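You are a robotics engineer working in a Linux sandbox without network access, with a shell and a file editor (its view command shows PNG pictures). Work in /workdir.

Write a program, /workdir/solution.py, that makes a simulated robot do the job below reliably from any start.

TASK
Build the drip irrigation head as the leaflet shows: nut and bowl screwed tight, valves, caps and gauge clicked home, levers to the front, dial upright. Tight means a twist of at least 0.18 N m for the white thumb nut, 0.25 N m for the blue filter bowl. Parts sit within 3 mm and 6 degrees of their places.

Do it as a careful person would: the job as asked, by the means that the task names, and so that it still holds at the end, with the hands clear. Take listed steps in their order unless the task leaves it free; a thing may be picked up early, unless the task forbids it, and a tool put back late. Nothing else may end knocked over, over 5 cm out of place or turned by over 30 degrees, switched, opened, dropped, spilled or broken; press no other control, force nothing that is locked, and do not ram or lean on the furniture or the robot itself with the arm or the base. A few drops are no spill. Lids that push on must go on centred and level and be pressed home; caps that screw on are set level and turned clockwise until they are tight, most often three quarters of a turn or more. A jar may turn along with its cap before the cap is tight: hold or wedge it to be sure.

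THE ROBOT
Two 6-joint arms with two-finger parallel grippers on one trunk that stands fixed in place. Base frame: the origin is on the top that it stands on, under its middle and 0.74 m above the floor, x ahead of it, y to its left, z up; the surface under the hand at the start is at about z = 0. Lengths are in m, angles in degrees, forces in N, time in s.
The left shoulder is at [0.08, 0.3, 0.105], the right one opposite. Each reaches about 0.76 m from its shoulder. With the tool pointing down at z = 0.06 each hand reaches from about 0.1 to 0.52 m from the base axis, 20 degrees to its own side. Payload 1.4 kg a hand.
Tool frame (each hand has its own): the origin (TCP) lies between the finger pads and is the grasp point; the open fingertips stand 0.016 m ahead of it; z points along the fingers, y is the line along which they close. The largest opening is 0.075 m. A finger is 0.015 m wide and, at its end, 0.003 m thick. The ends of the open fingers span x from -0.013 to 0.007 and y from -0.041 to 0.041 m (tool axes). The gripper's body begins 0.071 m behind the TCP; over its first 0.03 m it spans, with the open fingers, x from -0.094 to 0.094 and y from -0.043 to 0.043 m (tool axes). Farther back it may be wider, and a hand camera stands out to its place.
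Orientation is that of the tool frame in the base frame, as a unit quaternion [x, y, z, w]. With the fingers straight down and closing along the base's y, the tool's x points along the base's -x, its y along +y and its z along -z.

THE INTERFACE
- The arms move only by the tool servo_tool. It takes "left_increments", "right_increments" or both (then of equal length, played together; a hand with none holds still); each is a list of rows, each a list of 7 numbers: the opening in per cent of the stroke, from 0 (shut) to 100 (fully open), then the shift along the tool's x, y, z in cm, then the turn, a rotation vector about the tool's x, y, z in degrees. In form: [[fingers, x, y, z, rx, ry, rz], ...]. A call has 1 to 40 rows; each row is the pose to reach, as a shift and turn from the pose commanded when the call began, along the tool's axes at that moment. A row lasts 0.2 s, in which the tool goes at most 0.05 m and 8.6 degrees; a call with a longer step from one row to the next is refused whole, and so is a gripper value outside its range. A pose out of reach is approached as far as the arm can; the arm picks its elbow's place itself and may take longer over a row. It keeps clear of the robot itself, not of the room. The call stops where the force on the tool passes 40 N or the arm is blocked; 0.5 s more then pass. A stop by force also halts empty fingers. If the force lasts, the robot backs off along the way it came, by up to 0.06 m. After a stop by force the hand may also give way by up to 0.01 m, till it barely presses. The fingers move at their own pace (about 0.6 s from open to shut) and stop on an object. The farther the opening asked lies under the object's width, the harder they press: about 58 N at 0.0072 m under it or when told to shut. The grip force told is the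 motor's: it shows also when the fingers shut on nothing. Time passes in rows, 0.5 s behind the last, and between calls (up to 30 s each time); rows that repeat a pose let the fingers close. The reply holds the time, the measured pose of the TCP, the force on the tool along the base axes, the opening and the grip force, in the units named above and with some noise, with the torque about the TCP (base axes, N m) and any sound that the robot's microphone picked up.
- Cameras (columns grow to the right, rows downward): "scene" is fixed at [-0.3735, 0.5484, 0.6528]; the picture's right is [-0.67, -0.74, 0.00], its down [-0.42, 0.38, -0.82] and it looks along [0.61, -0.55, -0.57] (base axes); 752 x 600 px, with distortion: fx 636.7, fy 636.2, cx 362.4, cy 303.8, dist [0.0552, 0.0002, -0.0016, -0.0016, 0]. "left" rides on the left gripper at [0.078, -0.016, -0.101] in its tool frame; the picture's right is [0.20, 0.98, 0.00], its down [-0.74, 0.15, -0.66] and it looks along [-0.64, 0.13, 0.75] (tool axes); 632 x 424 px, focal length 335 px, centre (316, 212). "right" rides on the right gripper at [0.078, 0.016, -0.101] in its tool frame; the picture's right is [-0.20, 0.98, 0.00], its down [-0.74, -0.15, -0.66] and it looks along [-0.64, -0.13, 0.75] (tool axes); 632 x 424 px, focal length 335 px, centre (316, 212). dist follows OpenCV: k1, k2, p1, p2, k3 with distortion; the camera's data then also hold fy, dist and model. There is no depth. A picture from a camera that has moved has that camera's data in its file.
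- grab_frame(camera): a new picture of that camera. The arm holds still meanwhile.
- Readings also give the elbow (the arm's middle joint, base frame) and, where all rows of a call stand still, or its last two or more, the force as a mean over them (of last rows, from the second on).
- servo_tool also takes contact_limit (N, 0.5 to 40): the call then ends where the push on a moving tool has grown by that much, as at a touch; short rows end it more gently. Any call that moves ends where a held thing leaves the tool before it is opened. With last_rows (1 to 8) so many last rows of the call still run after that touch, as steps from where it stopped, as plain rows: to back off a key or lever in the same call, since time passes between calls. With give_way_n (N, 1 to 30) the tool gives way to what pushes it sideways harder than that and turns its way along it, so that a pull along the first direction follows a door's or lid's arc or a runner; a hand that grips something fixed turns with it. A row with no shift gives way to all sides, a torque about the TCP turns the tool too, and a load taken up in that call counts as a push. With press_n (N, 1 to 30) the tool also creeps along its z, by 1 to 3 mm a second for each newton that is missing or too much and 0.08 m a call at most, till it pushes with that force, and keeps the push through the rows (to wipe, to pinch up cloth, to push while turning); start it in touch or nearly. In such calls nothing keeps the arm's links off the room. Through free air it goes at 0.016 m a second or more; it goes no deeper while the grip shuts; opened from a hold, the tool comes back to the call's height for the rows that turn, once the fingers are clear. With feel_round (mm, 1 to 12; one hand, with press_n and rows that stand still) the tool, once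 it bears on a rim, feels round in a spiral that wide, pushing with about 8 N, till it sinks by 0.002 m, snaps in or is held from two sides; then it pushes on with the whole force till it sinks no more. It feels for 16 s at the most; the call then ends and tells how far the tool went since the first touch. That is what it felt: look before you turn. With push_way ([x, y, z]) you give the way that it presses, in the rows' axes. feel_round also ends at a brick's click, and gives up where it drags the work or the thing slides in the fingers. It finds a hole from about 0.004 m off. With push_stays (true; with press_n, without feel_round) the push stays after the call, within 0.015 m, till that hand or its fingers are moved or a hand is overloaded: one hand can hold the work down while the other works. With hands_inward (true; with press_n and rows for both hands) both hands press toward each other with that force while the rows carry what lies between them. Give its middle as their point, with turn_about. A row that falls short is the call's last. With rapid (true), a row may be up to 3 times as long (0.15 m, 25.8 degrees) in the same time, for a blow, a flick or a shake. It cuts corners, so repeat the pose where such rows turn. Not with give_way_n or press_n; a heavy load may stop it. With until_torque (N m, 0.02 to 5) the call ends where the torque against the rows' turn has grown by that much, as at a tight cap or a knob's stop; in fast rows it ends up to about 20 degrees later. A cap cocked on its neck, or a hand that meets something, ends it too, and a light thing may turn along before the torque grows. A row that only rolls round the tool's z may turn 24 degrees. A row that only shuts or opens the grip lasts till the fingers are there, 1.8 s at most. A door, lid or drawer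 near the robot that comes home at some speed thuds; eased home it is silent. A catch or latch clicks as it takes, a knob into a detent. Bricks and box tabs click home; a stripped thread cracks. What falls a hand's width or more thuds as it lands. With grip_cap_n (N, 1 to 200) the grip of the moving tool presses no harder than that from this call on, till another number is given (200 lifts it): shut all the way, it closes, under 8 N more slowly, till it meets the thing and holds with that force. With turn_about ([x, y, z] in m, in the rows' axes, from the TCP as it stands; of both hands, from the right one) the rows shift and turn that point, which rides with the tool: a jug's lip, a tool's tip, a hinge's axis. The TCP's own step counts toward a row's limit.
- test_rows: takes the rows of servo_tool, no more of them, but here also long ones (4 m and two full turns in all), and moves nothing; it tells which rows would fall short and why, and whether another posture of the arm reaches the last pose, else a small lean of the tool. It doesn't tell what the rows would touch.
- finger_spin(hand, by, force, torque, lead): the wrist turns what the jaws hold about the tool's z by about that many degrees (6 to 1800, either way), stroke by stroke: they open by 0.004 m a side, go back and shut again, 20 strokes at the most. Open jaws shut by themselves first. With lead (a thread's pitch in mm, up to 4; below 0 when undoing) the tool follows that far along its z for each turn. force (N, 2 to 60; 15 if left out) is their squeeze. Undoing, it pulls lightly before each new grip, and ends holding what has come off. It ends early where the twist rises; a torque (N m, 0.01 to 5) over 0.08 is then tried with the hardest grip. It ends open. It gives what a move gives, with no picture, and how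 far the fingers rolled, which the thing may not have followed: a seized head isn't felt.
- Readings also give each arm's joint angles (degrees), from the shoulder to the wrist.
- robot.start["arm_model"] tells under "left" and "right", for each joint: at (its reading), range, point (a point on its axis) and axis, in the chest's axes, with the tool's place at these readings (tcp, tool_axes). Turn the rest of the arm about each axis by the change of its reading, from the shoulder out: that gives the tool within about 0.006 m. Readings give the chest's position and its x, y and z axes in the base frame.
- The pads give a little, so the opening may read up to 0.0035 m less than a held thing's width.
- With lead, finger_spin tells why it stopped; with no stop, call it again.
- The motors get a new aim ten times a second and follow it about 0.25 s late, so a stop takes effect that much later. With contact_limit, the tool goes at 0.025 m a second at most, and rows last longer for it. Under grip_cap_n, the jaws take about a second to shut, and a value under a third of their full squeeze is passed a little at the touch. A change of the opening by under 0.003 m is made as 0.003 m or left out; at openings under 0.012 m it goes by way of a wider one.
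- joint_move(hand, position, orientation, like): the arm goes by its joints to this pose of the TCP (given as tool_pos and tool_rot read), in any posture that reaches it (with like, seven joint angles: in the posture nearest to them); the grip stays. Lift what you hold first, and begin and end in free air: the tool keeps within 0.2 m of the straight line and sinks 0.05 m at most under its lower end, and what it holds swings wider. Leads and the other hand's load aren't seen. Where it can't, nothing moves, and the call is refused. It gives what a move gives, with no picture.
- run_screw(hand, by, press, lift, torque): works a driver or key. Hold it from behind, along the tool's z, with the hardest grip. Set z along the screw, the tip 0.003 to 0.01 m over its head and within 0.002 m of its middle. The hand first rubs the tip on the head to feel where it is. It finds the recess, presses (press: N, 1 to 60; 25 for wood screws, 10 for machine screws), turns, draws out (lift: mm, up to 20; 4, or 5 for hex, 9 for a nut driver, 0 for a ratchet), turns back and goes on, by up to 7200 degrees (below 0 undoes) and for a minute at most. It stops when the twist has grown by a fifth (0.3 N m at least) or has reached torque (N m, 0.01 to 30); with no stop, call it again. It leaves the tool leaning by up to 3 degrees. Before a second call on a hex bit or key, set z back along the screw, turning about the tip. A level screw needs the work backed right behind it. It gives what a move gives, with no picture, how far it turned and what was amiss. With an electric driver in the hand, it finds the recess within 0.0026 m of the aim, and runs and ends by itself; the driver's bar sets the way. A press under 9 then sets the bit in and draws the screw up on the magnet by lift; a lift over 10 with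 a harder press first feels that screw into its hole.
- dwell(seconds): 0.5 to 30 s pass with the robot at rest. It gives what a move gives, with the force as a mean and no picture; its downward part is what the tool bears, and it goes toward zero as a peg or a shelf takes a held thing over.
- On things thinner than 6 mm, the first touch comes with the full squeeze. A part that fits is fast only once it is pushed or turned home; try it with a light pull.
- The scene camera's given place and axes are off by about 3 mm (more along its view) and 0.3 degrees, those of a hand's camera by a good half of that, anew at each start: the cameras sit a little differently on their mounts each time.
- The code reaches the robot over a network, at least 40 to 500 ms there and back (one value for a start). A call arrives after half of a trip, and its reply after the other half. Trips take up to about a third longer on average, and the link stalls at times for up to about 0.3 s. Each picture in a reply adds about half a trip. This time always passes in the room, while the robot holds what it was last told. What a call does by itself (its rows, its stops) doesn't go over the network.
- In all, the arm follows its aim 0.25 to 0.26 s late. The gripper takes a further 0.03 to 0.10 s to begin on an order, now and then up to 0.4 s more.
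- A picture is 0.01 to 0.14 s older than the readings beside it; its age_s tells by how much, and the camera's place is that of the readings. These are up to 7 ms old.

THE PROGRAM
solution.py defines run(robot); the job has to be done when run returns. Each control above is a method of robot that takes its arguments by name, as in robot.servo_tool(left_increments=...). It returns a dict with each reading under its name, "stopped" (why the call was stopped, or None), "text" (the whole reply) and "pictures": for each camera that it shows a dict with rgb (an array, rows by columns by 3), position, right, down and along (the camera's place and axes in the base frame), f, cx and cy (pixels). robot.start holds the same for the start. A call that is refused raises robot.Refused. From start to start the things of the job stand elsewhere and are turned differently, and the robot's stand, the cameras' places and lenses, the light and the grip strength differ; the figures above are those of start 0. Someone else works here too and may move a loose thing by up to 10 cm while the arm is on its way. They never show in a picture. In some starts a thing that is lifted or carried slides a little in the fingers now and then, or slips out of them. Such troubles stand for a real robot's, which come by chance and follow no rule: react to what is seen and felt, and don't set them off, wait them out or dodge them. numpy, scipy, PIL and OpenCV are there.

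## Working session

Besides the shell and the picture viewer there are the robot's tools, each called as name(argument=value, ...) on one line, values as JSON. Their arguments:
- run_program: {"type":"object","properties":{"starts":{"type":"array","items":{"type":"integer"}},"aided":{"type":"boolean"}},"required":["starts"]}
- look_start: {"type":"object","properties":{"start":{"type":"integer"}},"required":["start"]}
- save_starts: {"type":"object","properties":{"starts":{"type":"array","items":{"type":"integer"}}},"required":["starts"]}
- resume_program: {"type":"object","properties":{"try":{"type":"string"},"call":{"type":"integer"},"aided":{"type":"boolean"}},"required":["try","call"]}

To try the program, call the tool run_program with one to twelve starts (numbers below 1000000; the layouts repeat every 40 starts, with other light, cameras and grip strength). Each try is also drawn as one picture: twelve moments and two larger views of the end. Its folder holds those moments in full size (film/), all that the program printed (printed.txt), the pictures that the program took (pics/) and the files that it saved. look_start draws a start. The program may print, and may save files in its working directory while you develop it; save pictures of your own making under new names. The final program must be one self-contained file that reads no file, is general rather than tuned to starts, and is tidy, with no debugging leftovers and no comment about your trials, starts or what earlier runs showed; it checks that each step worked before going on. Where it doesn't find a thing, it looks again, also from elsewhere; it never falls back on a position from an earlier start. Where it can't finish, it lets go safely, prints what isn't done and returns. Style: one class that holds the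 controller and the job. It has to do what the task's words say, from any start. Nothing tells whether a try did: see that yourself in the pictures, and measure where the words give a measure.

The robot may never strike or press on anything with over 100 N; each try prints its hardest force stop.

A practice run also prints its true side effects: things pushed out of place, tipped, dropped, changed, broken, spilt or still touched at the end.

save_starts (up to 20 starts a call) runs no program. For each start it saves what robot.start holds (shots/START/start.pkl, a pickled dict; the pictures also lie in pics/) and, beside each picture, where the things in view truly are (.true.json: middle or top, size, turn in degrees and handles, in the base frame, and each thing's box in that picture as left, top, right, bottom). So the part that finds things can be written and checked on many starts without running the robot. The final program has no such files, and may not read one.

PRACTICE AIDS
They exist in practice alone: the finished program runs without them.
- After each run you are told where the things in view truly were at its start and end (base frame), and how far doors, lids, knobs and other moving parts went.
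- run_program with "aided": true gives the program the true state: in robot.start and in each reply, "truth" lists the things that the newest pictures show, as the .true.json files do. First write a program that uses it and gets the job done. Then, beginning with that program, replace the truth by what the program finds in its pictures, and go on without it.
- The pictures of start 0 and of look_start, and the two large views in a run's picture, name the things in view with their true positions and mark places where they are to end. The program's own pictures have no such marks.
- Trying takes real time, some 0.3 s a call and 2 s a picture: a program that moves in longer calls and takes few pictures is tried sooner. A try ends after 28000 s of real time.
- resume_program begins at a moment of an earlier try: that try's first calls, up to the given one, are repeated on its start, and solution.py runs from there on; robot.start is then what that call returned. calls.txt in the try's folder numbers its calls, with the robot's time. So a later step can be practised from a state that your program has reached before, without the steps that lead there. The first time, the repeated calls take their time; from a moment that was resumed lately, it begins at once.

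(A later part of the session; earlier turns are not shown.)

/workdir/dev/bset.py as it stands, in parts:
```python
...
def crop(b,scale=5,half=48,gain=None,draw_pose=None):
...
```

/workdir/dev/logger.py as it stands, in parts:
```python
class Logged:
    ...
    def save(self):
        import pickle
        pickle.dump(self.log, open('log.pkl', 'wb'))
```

run_program(starts=[392,393,394,395,396,397,398,399,560,561,562,563])

```text
start 392: the program ran to its end; ended at 1712 s after 651 calls; force stops 2, the hardest at 40 N; side effects: none; picture: runs/055_start392/film.png
truly, at the start (base frame, m): red sealing ring middle [0.25, 0.12, 0.015], turned -90.0 degrees; orange filter pack middle [0.387, -0.079, 0.007], turned -114.0 degrees; orange filter pack middle [0.119, 0.166, 0.007], turned -135.0 degrees; orange filter pack middle [0.433, 0.271, 0.007], turned 12.0 degrees; orange filter pack middle [0.517, -0.046, 0.007], turned -129.0 degrees; blue filter bowl middle [0.406, 0.054, 0.056], turned -104.0 degrees; small white cap middle [0.36, -0.158, 0.009], turned 7.0 degrees; pressure gauge middle [0.4, -0.215, 0.03], turned -90.0 degrees; red valve middle [0.392, -0.425, 0.042], turned -90.0 degrees; black outlet head middle [0.196, -0.456, 0.013], turned -13.0 degrees; blue valve middle [0.392, -0.295, 0.042], turned -90.0 degrees; black outlet head middle [0.252, -0.475, 0.016], turned -87.0 degrees; yellow valve middle [0.392, -0.49, 0.042], turned -90.0 degrees; black outlet head middle [0.169, -0.314, 0.016], turned -119.0 degrees; green valve middle [0.392, -0.36, 0.042], turned -90.0 degrees; black outlet head middle [0.311, -0.479, 0.016], turned -88.0 degrees
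truly, at the end (base frame, m): red sealing ring middle [0.269, -0.035, 0.053], turned -95.0 degrees; orange filter pack middle [0.269, -0.036, 0.079], turned -115.0 degrees; orange filter pack middle [0.27, -0.035, 0.093], turned -150.0 degrees; orange filter pack middle [0.27, -0.035, 0.107], turned 12.0 degrees; orange filter pack middle [0.27, -0.036, 0.121], turned -131.0 degrees; white thumb nut middle [0.27, -0.036, 0.135], turned -114.0 degrees; blue filter bowl middle [0.27, -0.036, 0.111], turned -95.0 degrees; pressure gauge middle [0.27, -0.121, 0.066], turned -90.0 degrees; red valve middle [0.262, -0.191, 0.078], turned -89.0 degrees; black outlet head middle [0.269, -0.346, 0.116], turned -1.0 degrees; blue valve middle [0.262, -0.243, 0.078], turned -89.0 degrees; black outlet head middle [0.27, -0.191, 0.116], turned -90.0 degrees; yellow valve middle [0.262, -0.295, 0.078], turned -90.0 degrees; black outlet head middle [0.27, -0.294, 0.116], turned -180.0 degrees; green valve middle [0.262, -0.347, 0.078], turned -90.0 degrees; black outlet head middle [0.27, -0.243, 0.116], turned -90.0 degrees
The head is built.

start 393: the program ran to its end; ended at 1514 s after 619 calls; force stops 1, the hardest at 40 N; side effects: none; picture: runs/055_start393/film.png
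truly, at the start (base frame, m): red sealing ring middle [0.2, 0.37, 0.015], turned -90.0 degrees; orange filter pack middle [0.378, 0.475, 0.007], turned -153.0 degrees; orange filter pack middle [0.526, 0.341, 0.007], turned -45.0 degrees; orange filter pack middle [0.326, 0.574, 0.007], turned 58.0 degrees; orange filter pack middle [0.398, 0.229, 0.007], turned -131.0 degrees; white thumb nut middle [0.158, 0.5, 0.008], turned -180.0 degrees; blue filter bowl middle [0.377, 0.342, 0.029], turned 163.0 degrees; pressure gauge middle [0.312, 0.025, 0.017], turned -113.0 degrees; red valve middle [0.342, -0.175, 0.042], turned -90.0 degrees; black outlet head middle [0.174, -0.214, 0.013], turned 132.0 degrees; blue valve middle [0.342, -0.045, 0.042], turned -90.0 degrees; black outlet head middle [0.087, -0.162, 0.016], turned -117.0 degrees; yellow valve middle [0.342, -0.24, 0.042], turned -90.0 degrees; black outlet head middle [0.248, -0.193, 0.016], turned -107.0 degrees; green valve middle [0.342, -0.11, 0.042], turned -90.0 degrees; black outlet head middle [0.212, -0.296, 0.016], turned -105.0 degrees
truly, at the end (base frame, m): red sealing ring middle [0.22, 0.215, 0.053], turned -121.0 degrees; blue filter bowl middle [0.22, 0.215, 0.111], turned -78.0 degrees; small white cap middle [0.22, 0.215, 0.164], turned -153.0 degrees; pressure gauge middle [0.22, 0.13, 0.066], turned -90.0 degrees; red valve middle [0.212, 0.06, 0.078], turned -90.0 degrees; black outlet head middle [0.22, -0.096, 0.116], turned -179.0 degrees; blue valve middle [0.212, 0.008, 0.078], turned -90.0 degrees; yellow valve middle [0.212, -0.044, 0.078], turned -90.0 degrees; black outlet head middle [0.22, 0.06, 0.116], turned 180.0 degrees; green valve middle [0.212, -0.096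, 0.078], turned -89.0 degrees; drip manifold middle [0.22, 0.08, 0.07], turned -90.0 degrees
The head is built.

start 394: the program ran to its end; ended at 1552 s after 661 calls; force stops 0; side effects: none; picture: runs/055_start394/film.png
truly, at the start (base frame, m): red sealing ring middle [0.25, 0.12, 0.015], turned -90.0 degrees; orange filter pack middle [0.095, 0.099, 0.007], turned 25.0 degrees; orange filter pack middle [0.145, -0.013, 0.007], turned -124.0 degrees; orange filter pack middle [0.388, 0.131, 0.007], turned -86.0 degrees; blue filter bowl middle [0.516, 0.162, 0.029], turned 54.0 degrees; small white cap middle [0.424, -0.097, 0.009], turned -126.0 degrees; pressure gauge middle [0.4, -0.215, 0.03], turned -90.0 degrees; red valve middle [0.392, -0.425, 0.042], turned -90.0 degrees; black outlet head middle [0.151, -0.436, 0.013], turned -106.0 degrees; blue valve middle [0.392, -0.295, 0.042], turned -90.0 degrees; black outlet head middle [0.228, -0.431, 0.016], turned -63.0 degrees; yellow valve middle [0.392, -0.49, 0.042], turned -90.0 degrees; black outlet head middle [0.284, -0.432, 0.013], turned -23.0 degrees; green valve middle [0.392, -0.36, 0.042], turned -90.0 degrees; black outlet head middle [0.314, -0.513, 0.016], turned -83.0 degrees; drip manifold middle [0.27, -0.17, 0.07], turned -90.0 degrees
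truly, at the end (base frame, m): red sealing ring middle [0.271, -0.038, 0.053], turned -92.0 degrees; blue filter bowl middle [0.271, -0.037, 0.111], turned 174.0 degrees; small white cap middle [0.271, -0.037, 0.164], turned -95.0 degrees; pressure gauge middle [0.271, -0.122, 0.066], turned -90.0 degrees; red valve middle [0.263, -0.192, 0.078], turned -90.0 degrees; black outlet head middle [0.27, -0.297, 0.116], turned 90.0 degrees; blue valve middle [0.263, -0.244, 0.078], turned -89.0 degrees; black outlet head middle [0.27, -0.192, 0.116], turned -90.0 degrees; yellow valve middle [0.263, -0.297, 0.078], turned -89.0 degrees; black outlet head middle [0.269, -0.349, 0.116], turned 0.0 degrees; green valve middle [0.262, -0.349, 0.078], turned -89.0 degrees; black outlet head middle [0.27, -0.244, 0.116], turned -90.0 degrees; drip manifold middle [0.271, -0.172, 0.07], turned -90.0 degrees
The head is built.

start 395: the program ran to its end; ended at 1395 s after 641 calls; force stops 0; side effects: none; picture: runs/055_start395/film.png
truly, at the start (base frame, m): red sealing ring middle [0.25, 0.22, 0.015], turned -90.0 degrees; orange filter pack middle [0.474, -0.214, 0.007], turned -60.0 degrees; orange filter pack middle [0.231, 0.32, 0.007], turned -102.0 degrees; orange filter pack middle [0.164, 0.172, 0.007], turned 151.0 degrees; orange filter pack middle [0.492, -0.09, 0.007], turned -47.0 degrees; white thumb nut middle [0.346, 0.231, 0.008], turned -41.0 degrees; blue filter bowl middle [0.45, 0.153, 0.029], turned -62.0 degrees; small white cap middle [0.439, 0.002, 0.009], turned -179.0 degrees; pressure gauge middle [0.429, -0.074, 0.017], turned 112.0 degrees; red valve middle [0.392, -0.325, 0.042], turned -90.0 degrees;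 blue valve middle [0.392, -0.195, 0.042], turned -90.0 degrees; black outlet head middle [0.252, -0.402, 0.016], turned -64.0 degrees; yellow valve middle [0.392, -0.39, 0.042], turned -90.0 degrees; black outlet head middle [0.296, -0.351, 0.016], turned -79.0 degrees; green valve middle [0.392, -0.26, 0.042], turned -90.0 degrees; black outlet head middle [0.389, -0.467, 0.013], turned -65.0 degrees
truly, at the end (base frame, m): red sealing ring middle [0.271, 0.065, 0.053], turned -16.0 degrees; blue filter bowl middle [0.27, 0.065, 0.111], turned 159.0 degrees; small white cap middle [0.27, 0.065, 0.164], turned -178.0 degrees; pressure gauge middle [0.27, -0.02, 0.066], turned -90.0 degrees; red valve middle [0.262, -0.09, 0.078], turned -90.0 degrees; black outlet head middle [0.27, -0.194, 0.116], turned -90.0 degrees; blue valve middle [0.262, -0.142, 0.078], turned -89.0 degrees; black outlet head middle [0.27, -0.09, 0.116], turned -90.0 degrees; yellow valve middle [0.262, -0.194, 0.078], turned -90.0 degrees; black outlet head middle [0.27, -0.142, 0.117], turned -91.0 degrees; green valve middle [0.262, -0.246, 0.078], turned -90.0 degrees; black outlet head middle [0.27, -0.246, 0.116], turned -90.0 degrees
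Trouble: the pack is not where it was seen.
The head is built.

start 396: the program ran to its end; ended at 1608 s after 669 calls; force stops 1, the hardest at 40 N; side effects: none; picture: runs/055_start396/film.png
truly, at the start (base frame, m): red sealing ring middle [0.25, 0.27, 0.015], turned -90.0 degrees; orange filter pack middle [0.416, 0.18, 0.007], turned -96.0 degrees; orange filter pack middle [0.474, 0.087, 0.007], turned -163.0 degrees; orange filter pack middle [0.357, 0.397, 0.007], turned 51.0 degrees; orange filter pack middle [0.387, 0.299, 0.007], turned -121.0 degrees; white thumb nut middle [0.222, 0.403, 0.008], turned -71.0 degrees; blue filter bowl middle [0.5, 0.306, 0.029], turned -139.0 degrees; small white cap middle [0.4, 0.112, 0.009], turned -110.0 degrees; pressure gauge middle [0.412, -0.018, 0.018], turned 15.0 degrees; red valve middle [0.392, -0.275, 0.042], turned -90.0 degrees; black outlet head middle [0.168, -0.327, 0.016], turned -78.0 degrees; blue valve middle [0.392, -0.145, 0.042], turned -90.0 degrees; black outlet head middle [0.169, -0.253, 0.013], turned 4.0 degrees; yellow valve middle [0.392, -0.34, 0.042], turned -90.0 degrees; black outlet head middle [0.221, -0.308, 0.013], turned 106.0 degrees; green valve middle [0.392, -0.21, 0.042], turned -90.0 degrees
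truly, at the end (base frame, m): red sealing ring middle [0.271, 0.115, 0.053], turned -91.0 degrees; blue filter bowl middle [0.27, 0.115, 0.111], turned 84.0 degrees; small white cap middle [0.27, 0.115, 0.164], turned -110.0 degrees; pressure gauge middle [0.27, 0.03, 0.066], turned -89.0 degrees; red valve middle [0.262, -0.04, 0.078], turned -89.0 degrees; black outlet head middle [0.27, -0.092, 0.116], turned -89.0 degrees; blue valve middle [0.262, -0.092, 0.078], turned -89.0 degrees; yellow valve middle [0.262, -0.144, 0.078], turned -89.0 degrees; black outlet head middle [0.27, -0.144, 0.116], turned -90.0 degrees; green valve middle [0.262, -0.197, 0.078], turned -89.0 degrees; black outlet head middle [0.27, -0.04, 0.116], turned -180.0 degrees
Trouble: the pack is not where it was seen.
The head is built.

start 397: the program ran to its end; ended at 1345 s after 619 calls; force stops 0; side effects: none; picture: runs/055_start397/film.png
truly, at the start (base frame, m): red sealing ring middle [0.25, 0.22, 0.015], turned -90.0 degrees; orange filter pack middle [0.483, -0.034, 0.007], turned 44.0 degrees; orange filter pack middle [0.574, 0.284, 0.007], turned -178.0 degrees; orange filter pack middle [0.086, 0.091, 0.007], turned 90.0 degrees; orange filter pack middle [0.359, 0.181, 0.007], turned -178.0 degrees; white thumb nut middle [0.342, 0.271, 0.008], turned -77.0 degrees; blue filter bowl middle [0.505, 0.134, 0.029], turned -136.0 degrees; small white cap middle [0.352, 0.105, 0.009], turned 43.0 degrees; pressure gauge middle [0.4, -0.115, 0.03], turned -90.0 degrees; red valve middle [0.392, -0.325, 0.042], turned -90.0 degrees; black outlet head middle [0.183, -0.299, 0.016], turned -107.0 degrees; blue valve middle [0.392, -0.195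, 0.042], turned -90.0 degrees; black outlet head middle [0.172, -0.411, 0.016], turned -101.0 degrees; yellow valve middle [0.392, -0.39, 0.042], turned -90.0 degrees; black outlet head middle [0.24, -0.37, 0.013], turned 157.0 degrees; green valve middle [0.392, -0.26, 0.042], turned -90.0 degrees
truly, at the end (base frame, m): blue filter bowl middle [0.27, 0.065, 0.111], turned 71.0 degrees; small white cap middle [0.27, 0.065, 0.164], turned 29.0 degrees; pressure gauge middle [0.27, -0.02, 0.066], turned -90.0 degrees; red valve middle [0.262, -0.09, 0.078], turned -89.0 degrees; black outlet head middle [0.27, -0.142, 0.116], turned -90.0 degrees; blue valve middle [0.262, -0.142, 0.078], turned -90.0 degrees; yellow valve middle [0.262, -0.194, 0.078], turned -89.0 degrees; black outlet head middle [0.27, -0.247, 0.117], turned -180.0 degrees; green valve middle [0.262, -0.246, 0.078], turned -89.0 degrees
Trouble: the fingers did not close on the pack (gap 0 mm).
Trouble: the pack is not where it was seen.
The head is built.

start 398: the program ran to its end; ended at 1566 s after 685 calls; force stops 0; side effects: none; picture: runs/055_start398/film.png
truly, at the start (base frame, m): red sealing ring middle [0.25, 0.22, 0.015], turned -90.0 degrees; orange filter pack middle [0.112, 0.114, 0.007], turned -90.0 degrees; orange filter pack middle [0.259, 0.338, 0.007], turned -165.0 degrees; orange filter pack middle [0.335, 0.434, 0.007], turned -98.0 degrees; white thumb nut middle [0.358, 0.25, 0.008], turned 117.0 degrees; blue filter bowl middle [0.46, 0.139, 0.029], turned 12.0 degrees; small white cap middle [0.357, 0.048, 0.009], turned 19.0 degrees; red valve middle [0.392, -0.325, 0.042], turned -90.0 degrees; black outlet head middle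 [0.148, -0.284, 0.013], turned 97.0 degrees; blue valve middle [0.392, -0.195, 0.042], turned -90.0 degrees; black outlet head middle [0.189, -0.376, 0.016], turned -117.0 degrees; yellow valve middle [0.392, -0.39, 0.042], turned -90.0 degrees; black outlet head middle [0.221, -0.329, 0.016], turned -85.0 degrees; green valve middle [0.392, -0.26, 0.042], turned -90.0 degrees; black outlet head middle [0.172, -0.434, 0.013], turned -38.0 degrees; leaflet middle [0.623, -0.18, 0.133], turned -91.0 degrees
truly, at the end (base frame, m): blue filter bowl middle [0.27, 0.065, 0.111], turned 63.0 degrees; small white cap middle [0.27, 0.065, 0.164], turned 34.0 degrees; pressure gauge middle [0.27, -0.02, 0.066], turned -90.0 degrees; red valve middle [0.262, -0.09, 0.078], turned -90.0 degrees; black outlet head middle [0.269, -0.246, 0.117], turned 180.0 degrees; blue valve middle [0.262, -0.142, 0.078], turned -90.0 degrees; black outlet head middle [0.27, -0.142, 0.116], turned -90.0 degrees; yellow valve middle [0.262, -0.194, 0.078], turned -89.0 degrees; black outlet head middle [0.27, -0.09, 0.116], turned -89.0 degrees; green valve middle [0.262, -0.246, 0.078], turned -89.0 degrees; black outlet head middle [0.269, -0.194, 0.116], turned -89.0 degrees
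The head is built.

start 399: the program ran to its end; ended at 1469 s after 631 calls; force stops 0; side effects: none; picture: runs/055_start399/film.png
truly, at the start (base frame, m): red sealing ring middle [0.25, 0.32, 0.015], turned -90.0 degrees; orange filter pack middle [0.194, 0.446, 0.007], turned -63.0 degrees; orange filter pack middle [0.092, 0.067, 0.007], turned -126.0 degrees; orange filter pack middle [0.452, 0.136, 0.007], turned -49.0 degrees; orange filter pack middle [0.177, 0.273, 0.007], turned -87.0 degrees; blue filter bowl middle [0.441, 0.36, 0.029], turned 37.0 degrees; small white cap middle [0.384, 0.098, 0.009], turned 141.0 degrees; pressure gauge middle [0.4, -0.015, 0.03], turned -90.0 degrees; red valve middle [0.392, -0.225, 0.042], turned -90.0 degrees; black outlet head middle [0.187, -0.212, 0.013], turned -12.0 degrees; blue valve middle [0.392, -0.095, 0.042], turned -90.0 degrees; black outlet head middle [0.253, -0.268, 0.016], turned -117.0 degrees; yellow valve middle [0.392, -0.29, 0.042], turned -90.0 degrees; black outlet head middle [0.303, -0.243, 0.016], turned -84.0 degrees; green valve middle [0.392, -0.16, 0.042], turned -90.0 degrees; black outlet head middle [0.239, -0.321, 0.016], turned -98.0 degrees
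truly, at the end (base frame, m): red sealing ring middle [0.27, 0.164, 0.053], turned -108.0 degrees; blue filter bowl middle [0.27, 0.165, 0.111], turned -164.0 degrees; small white cap middle [0.27, 0.165, 0.164], turned -173.0 degrees; pressure gauge middle [0.27, 0.08, 0.066], turned -90.0 degrees; red valve middle [0.262, 0.01, 0.078], turned -89.0 degrees; black outlet head middle [0.269, -0.147, 0.117], turned 0.0 degrees; blue valve middle [0.262, -0.042, 0.078], turned -89.0 degrees; black outlet head middle [0.27, 0.01, 0.116], turned 179.0 degrees; yellow valve middle [0.262, -0.094, 0.078], turned -89.0 degrees; black outlet head middle [0.27, -0.094, 0.116], turned -90.0 degrees; green valve middle [0.262, -0.147, 0.078], turned -90.0 degrees; black outlet head middle [0.27, -0.042, 0.116], turned -90.0 degrees
The head is built.

start 560: the program ran to its end; ended at 1336 s after 650 calls; force stops 2, the hardest at 40 N; side effects: none; picture: runs/055_start560/film.png
truly, at the start (base frame, m): red sealing ring middle [0.25, 0.32, 0.015], turned -90.0 degrees; orange filter pack middle [0.14, 0.098, 0.007], turned -112.0 degrees; orange filter pack middle [0.636, 0.175, 0.007], turned -106.0 degrees; orange filter pack middle [0.492, 0.23, 0.007], turned -60.0 degrees; white thumb nut middle [0.207, 0.432, 0.008], turned -69.0 degrees; blue filter bowl middle [0.459, 0.331, 0.029], turned -3.0 degrees; pressure gauge middle [0.4, -0.015, 0.03], turned -90.0 degrees; red valve middle [0.392, -0.225, 0.042], turned -90.0 degrees; black outlet head middle [0.16, -0.259, 0.016], turned -105.0 degrees; blue valve middle [0.392, -0.095, 0.042], turned -90.0 degrees; black outlet head middle [0.162, -0.18, 0.016], turned -120.0 degrees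; yellow valve middle [0.392, -0.29, 0.042], turned -90.0 degrees; black outlet head middle [0.212, -0.243, 0.016], turned -97.0 degrees; green valve middle [0.392, -0.16, 0.042], turned -90.0 degrees; black outlet head middle [0.272, -0.29, 0.016], turned -127.0 degrees; leaflet middle [0.613, -0.175, 0.133], turned -78.0 degrees
truly, at the end (base frame, m): red sealing ring middle [0.269, 0.165, 0.053], turned -123.0 degrees; blue filter bowl middle [0.27, 0.165, 0.111], turned -163.0 degrees; small white cap middle [0.27, 0.165, 0.164], turned -178.0 degrees; pressure gauge middle [0.27, 0.08, 0.066], turned -91.0 degrees; red valve middle [0.262, 0.01, 0.078], turned -89.0 degrees; blue valve middle [0.262, -0.042, 0.078], turned -90.0 degrees; yellow valve middle [0.262, -0.094, 0.078], turned -90.0 degrees; black outlet head middle [0.27, 0.01, 0.116], turned -90.0 degrees; green valve middle [0.262, -0.146, 0.078], turned -90.0 degrees
Trouble: the fingers did not close on the pack (gap 36 mm).
The head is built.

start 561: the program ran to its end; ended at 1514 s after 593 calls; force stops 0; side effects: none; picture: runs/055_start561/film.png
truly, at the start (base frame, m): red sealing ring middle [0.25, 0.32, 0.015], turned -90.0 degrees; orange filter pack middle [0.385, 0.188, 0.007], turned -25.0 degrees; orange filter pack middle [0.502, 0.094, 0.007], turned -14.0 degrees; orange filter pack middle [0.095, 0.136, 0.007], turned -50.0 degrees; orange filter pack middle [0.366, 0.356, 0.007], turned 76.0 degrees; white thumb nut middle [0.253, 0.481, 0.008], turned 150.0 degrees; blue filter bowl middle [0.489, 0.284, 0.029], turned 168.0 degrees; small white cap middle [0.345, 0.03, 0.009], turned -98.0 degrees; pressure gauge middle [0.4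, -0.015, 0.03], turned -90.0 degrees; red valve middle [0.392, -0.225, 0.042], turned -90.0 degrees; black outlet head middle [0.192, -0.127, 0.016], turned -78.0 degrees; blue valve middle [0.392, -0.095, 0.042], turned -90.0 degrees; black outlet head middle [0.265, -0.359, 0.013], turned -90.0 degrees; yellow valve middle [0.392, -0.29, 0.042], turned -90.0 degrees; black outlet head middle [0.241, -0.245, 0.016], turned -96.0 degrees; green valve middle [0.392, -0.16, 0.042], turned -90.0 degrees
truly, at the end (base frame, m): red sealing ring middle [0.269, 0.165, 0.053], turned -84.0 degrees; blue filter bowl middle [0.27, 0.165, 0.111], turned 102.0 degrees; small white cap middle [0.27, 0.165, 0.164], turned -114.0 degrees; pressure gauge middle [0.27, 0.08, 0.066], turned -90.0 degrees; red valve middle [0.262, 0.01, 0.078], turned -90.0 degrees; black outlet head middle [0.27, -0.042, 0.116], turned -90.0 degrees; blue valve middle [0.262, -0.042, 0.078], turned -90.0 degrees; black outlet head middle [0.269, -0.146, 0.116], turned 180.0 degrees; yellow valve middle [0.262, -0.094, 0.078], turned -90.0 degrees; black outlet head middle [0.27, 0.01, 0.116], turned -90.0 degrees; green valve middle [0.262, -0.146, 0.078], turned -90.0 degrees; black outlet head middle [0.269, -0.095, 0.116], turned 180.0 degrees
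The head is built.

start 562: the program ran to its end; ended at 1544 s after 673 calls; force stops 0; side effects: none; picture: runs/055_start562/film.png
truly, at the start (base frame, m): red sealing ring middle [0.25, 0.22, 0.015], turned -90.0 degrees; orange filter pack middle [0.574, 0.279, 0.007], turned 112.0 degrees; orange filter pack middle [0.371, 0.162, 0.007], turned 107.0 degrees; orange filter pack middle [0.409, 0.278, 0.007], turned 165.0 degrees; orange filter pack middle [0.045, 0.158, 0.007], turned 131.0 degrees; white thumb nut middle [0.33, 0.261, 0.008], turned -165.0 degrees; blue filter bowl middle [0.48, 0.16, 0.029], turned 74.0 degrees; pressure gauge middle [0.368, -0.078, 0.017], turned 46.0 degrees; red valve middle [0.392, -0.325, 0.042], turned -90.0 degrees; black outlet head middle [0.193, -0.357, 0.016], turned -97.0 degrees; blue valve middle [0.392, -0.195, 0.042], turned -90.0 degrees; yellow valve middle [0.392, -0.39, 0.042], turned -90.0 degrees; black outlet head middle [0.163, -0.239, 0.013], turned 25.0 degrees; green valve middle [0.392, -0.26, 0.042], turned -90.0 degrees; black outlet head middle [0.329, -0.452, 0.016], turned -82.0 degrees; drip manifold middle [0.27, -0.07, 0.07], turned -90.0 degrees
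truly, at the end (base frame, m): red sealing ring middle [0.27, 0.065, 0.053], turned -166.0 degrees; blue filter bowl middle [0.27, 0.065, 0.111], turned -171.0 degrees; small white cap middle [0.27, 0.065, 0.164], turned -84.0 degrees; pressure gauge middle [0.27, -0.02, 0.066], turned -90.0 degrees; red valve middle [0.262, -0.09, 0.078], turned -90.0 degrees; black outlet head middle [0.27, -0.09, 0.116], turned -1.0 degrees; blue valve middle [0.262, -0.142, 0.078], turned -90.0 degrees; black outlet head middle [0.27, -0.246, 0.116], turned -180.0 degrees; yellow valve middle [0.262, -0.194, 0.078], turned -89.0 degrees; black outlet head middle [0.27, -0.194, 0.116], turned 89.0 degrees; green valve middle [0.262, -0.246, 0.078], turned -89.0 degrees; black outlet head middle [0.27, -0.142, 0.116], turned 1.0 degrees
Trouble: the nut is not where it was seen.
Trouble: the head is not where it was seen.
The head is built.

start 563: the program ran to its end; ended at 1423 s after 653 calls; force stops 0; side effects: none; picture: runs/055_start563/film.png
truly, at the start (base frame, m): red sealing ring middle [0.25, 0.22, 0.015], turned -90.0 degrees; orange filter pack middle [0.47, -0.167, 0.007], turned 12.0 degrees; orange filter pack middle [0.382, 0.425, 0.007], turned 11.0 degrees; orange filter pack middle [0.407, 0.116, 0.007], turned -127.0 degrees; orange filter pack middle [0.322, 0.313, 0.007], turned 82.0 degrees; white thumb nut middle [0.273, 0.414, 0.008], turned 36.0 degrees; blue filter bowl middle [0.444, 0.249, 0.029], turned 91.0 degrees; small white cap middle [0.453, 0.005, 0.009], turned -41.0 degrees; pressure gauge middle [0.4, -0.115, 0.03], turned -90.0 degrees; red valve middle [0.392, -0.325, 0.042], turned -90.0 degrees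; black outlet head middle [0.24, -0.359, 0.016], turned -81.0 degrees; blue valve middle [0.392, -0.195, 0.042], turned -90.0 degrees; black outlet head middle [0.166, -0.398, 0.016], turned -112.0 degrees; yellow valve middle [0.392, -0.39, 0.042], turned -90.0 degrees; black outlet head middle [0.291, -0.327, 0.016], turned -87.0 degrees; green valve middle [0.392, -0.26, 0.042], turned -90.0 degrees
truly, at the end (base frame, m): red sealing ring middle [0.27, 0.065, 0.053], turned -113.0 degrees; blue filter bowl middle [0.27, 0.064, 0.111], turned 175.0 degrees; small white cap middle [0.27, 0.064, 0.164], turned -40.0 degrees; pressure gauge middle [0.27, -0.021, 0.066], turned -90.0 degrees; red valve middle [0.262, -0.091, 0.078], turned -89.0 degrees; black outlet head middle [0.27, -0.091, 0.116], turned -90.0 degrees; blue valve middle [0.262, -0.143, 0.078], turned -89.0 degrees; yellow valve middle [0.262, -0.195, 0.078], turned -89.0 degrees; black outlet head middle [0.27, -0.143, 0.116], turned -90.0 degrees; green valve middle [0.262, -0.247, 0.078], turned -89.0 degrees; black outlet head middle [0.27, -0.195, 0.116], turned -90.0 degrees
The head is built.
```

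```bash
cd /workdir; ls runs/055_start560/film | tr '\n' ' '; python3 - <<'E'
import glob,os
from PIL import Image,ImageDraw
S=[393,396,397,560,563]; W,H=474,318
im=Image.new('RGB',(W*3,H*len(S)))
for r,s in enumerate(S):
    d='runs/055_start%d'%s
    P=sorted(glob.glob(d+'/pics/*.png'),key=lambda f:int(os.path.basename(f).split('_')[0]))
    F=Image.open(d+'/film.png').convert('RGB')
    for c,q in enumerate([Image.open(P[-1]).convert('RGB'),F.crop((674,400,926,600)),F.crop((170,680,520,940))]):
        q=q.resize((W,H),Image.LANCZOS); ImageDraw.Draw(q).text((3,3),str(s),fill=(255,255,0)); im.paste(q,(W*c,H*r))
im.save('v/a.png')
E
```

```text
00_0s.png 01_37s.png 02_93s.png 03_137s.png 04_202s.png 05_284s.png 06_442s.png 07_627s.png 08_784s.png 09_928s.png 10_1144s.png 11_1336s.png 
```

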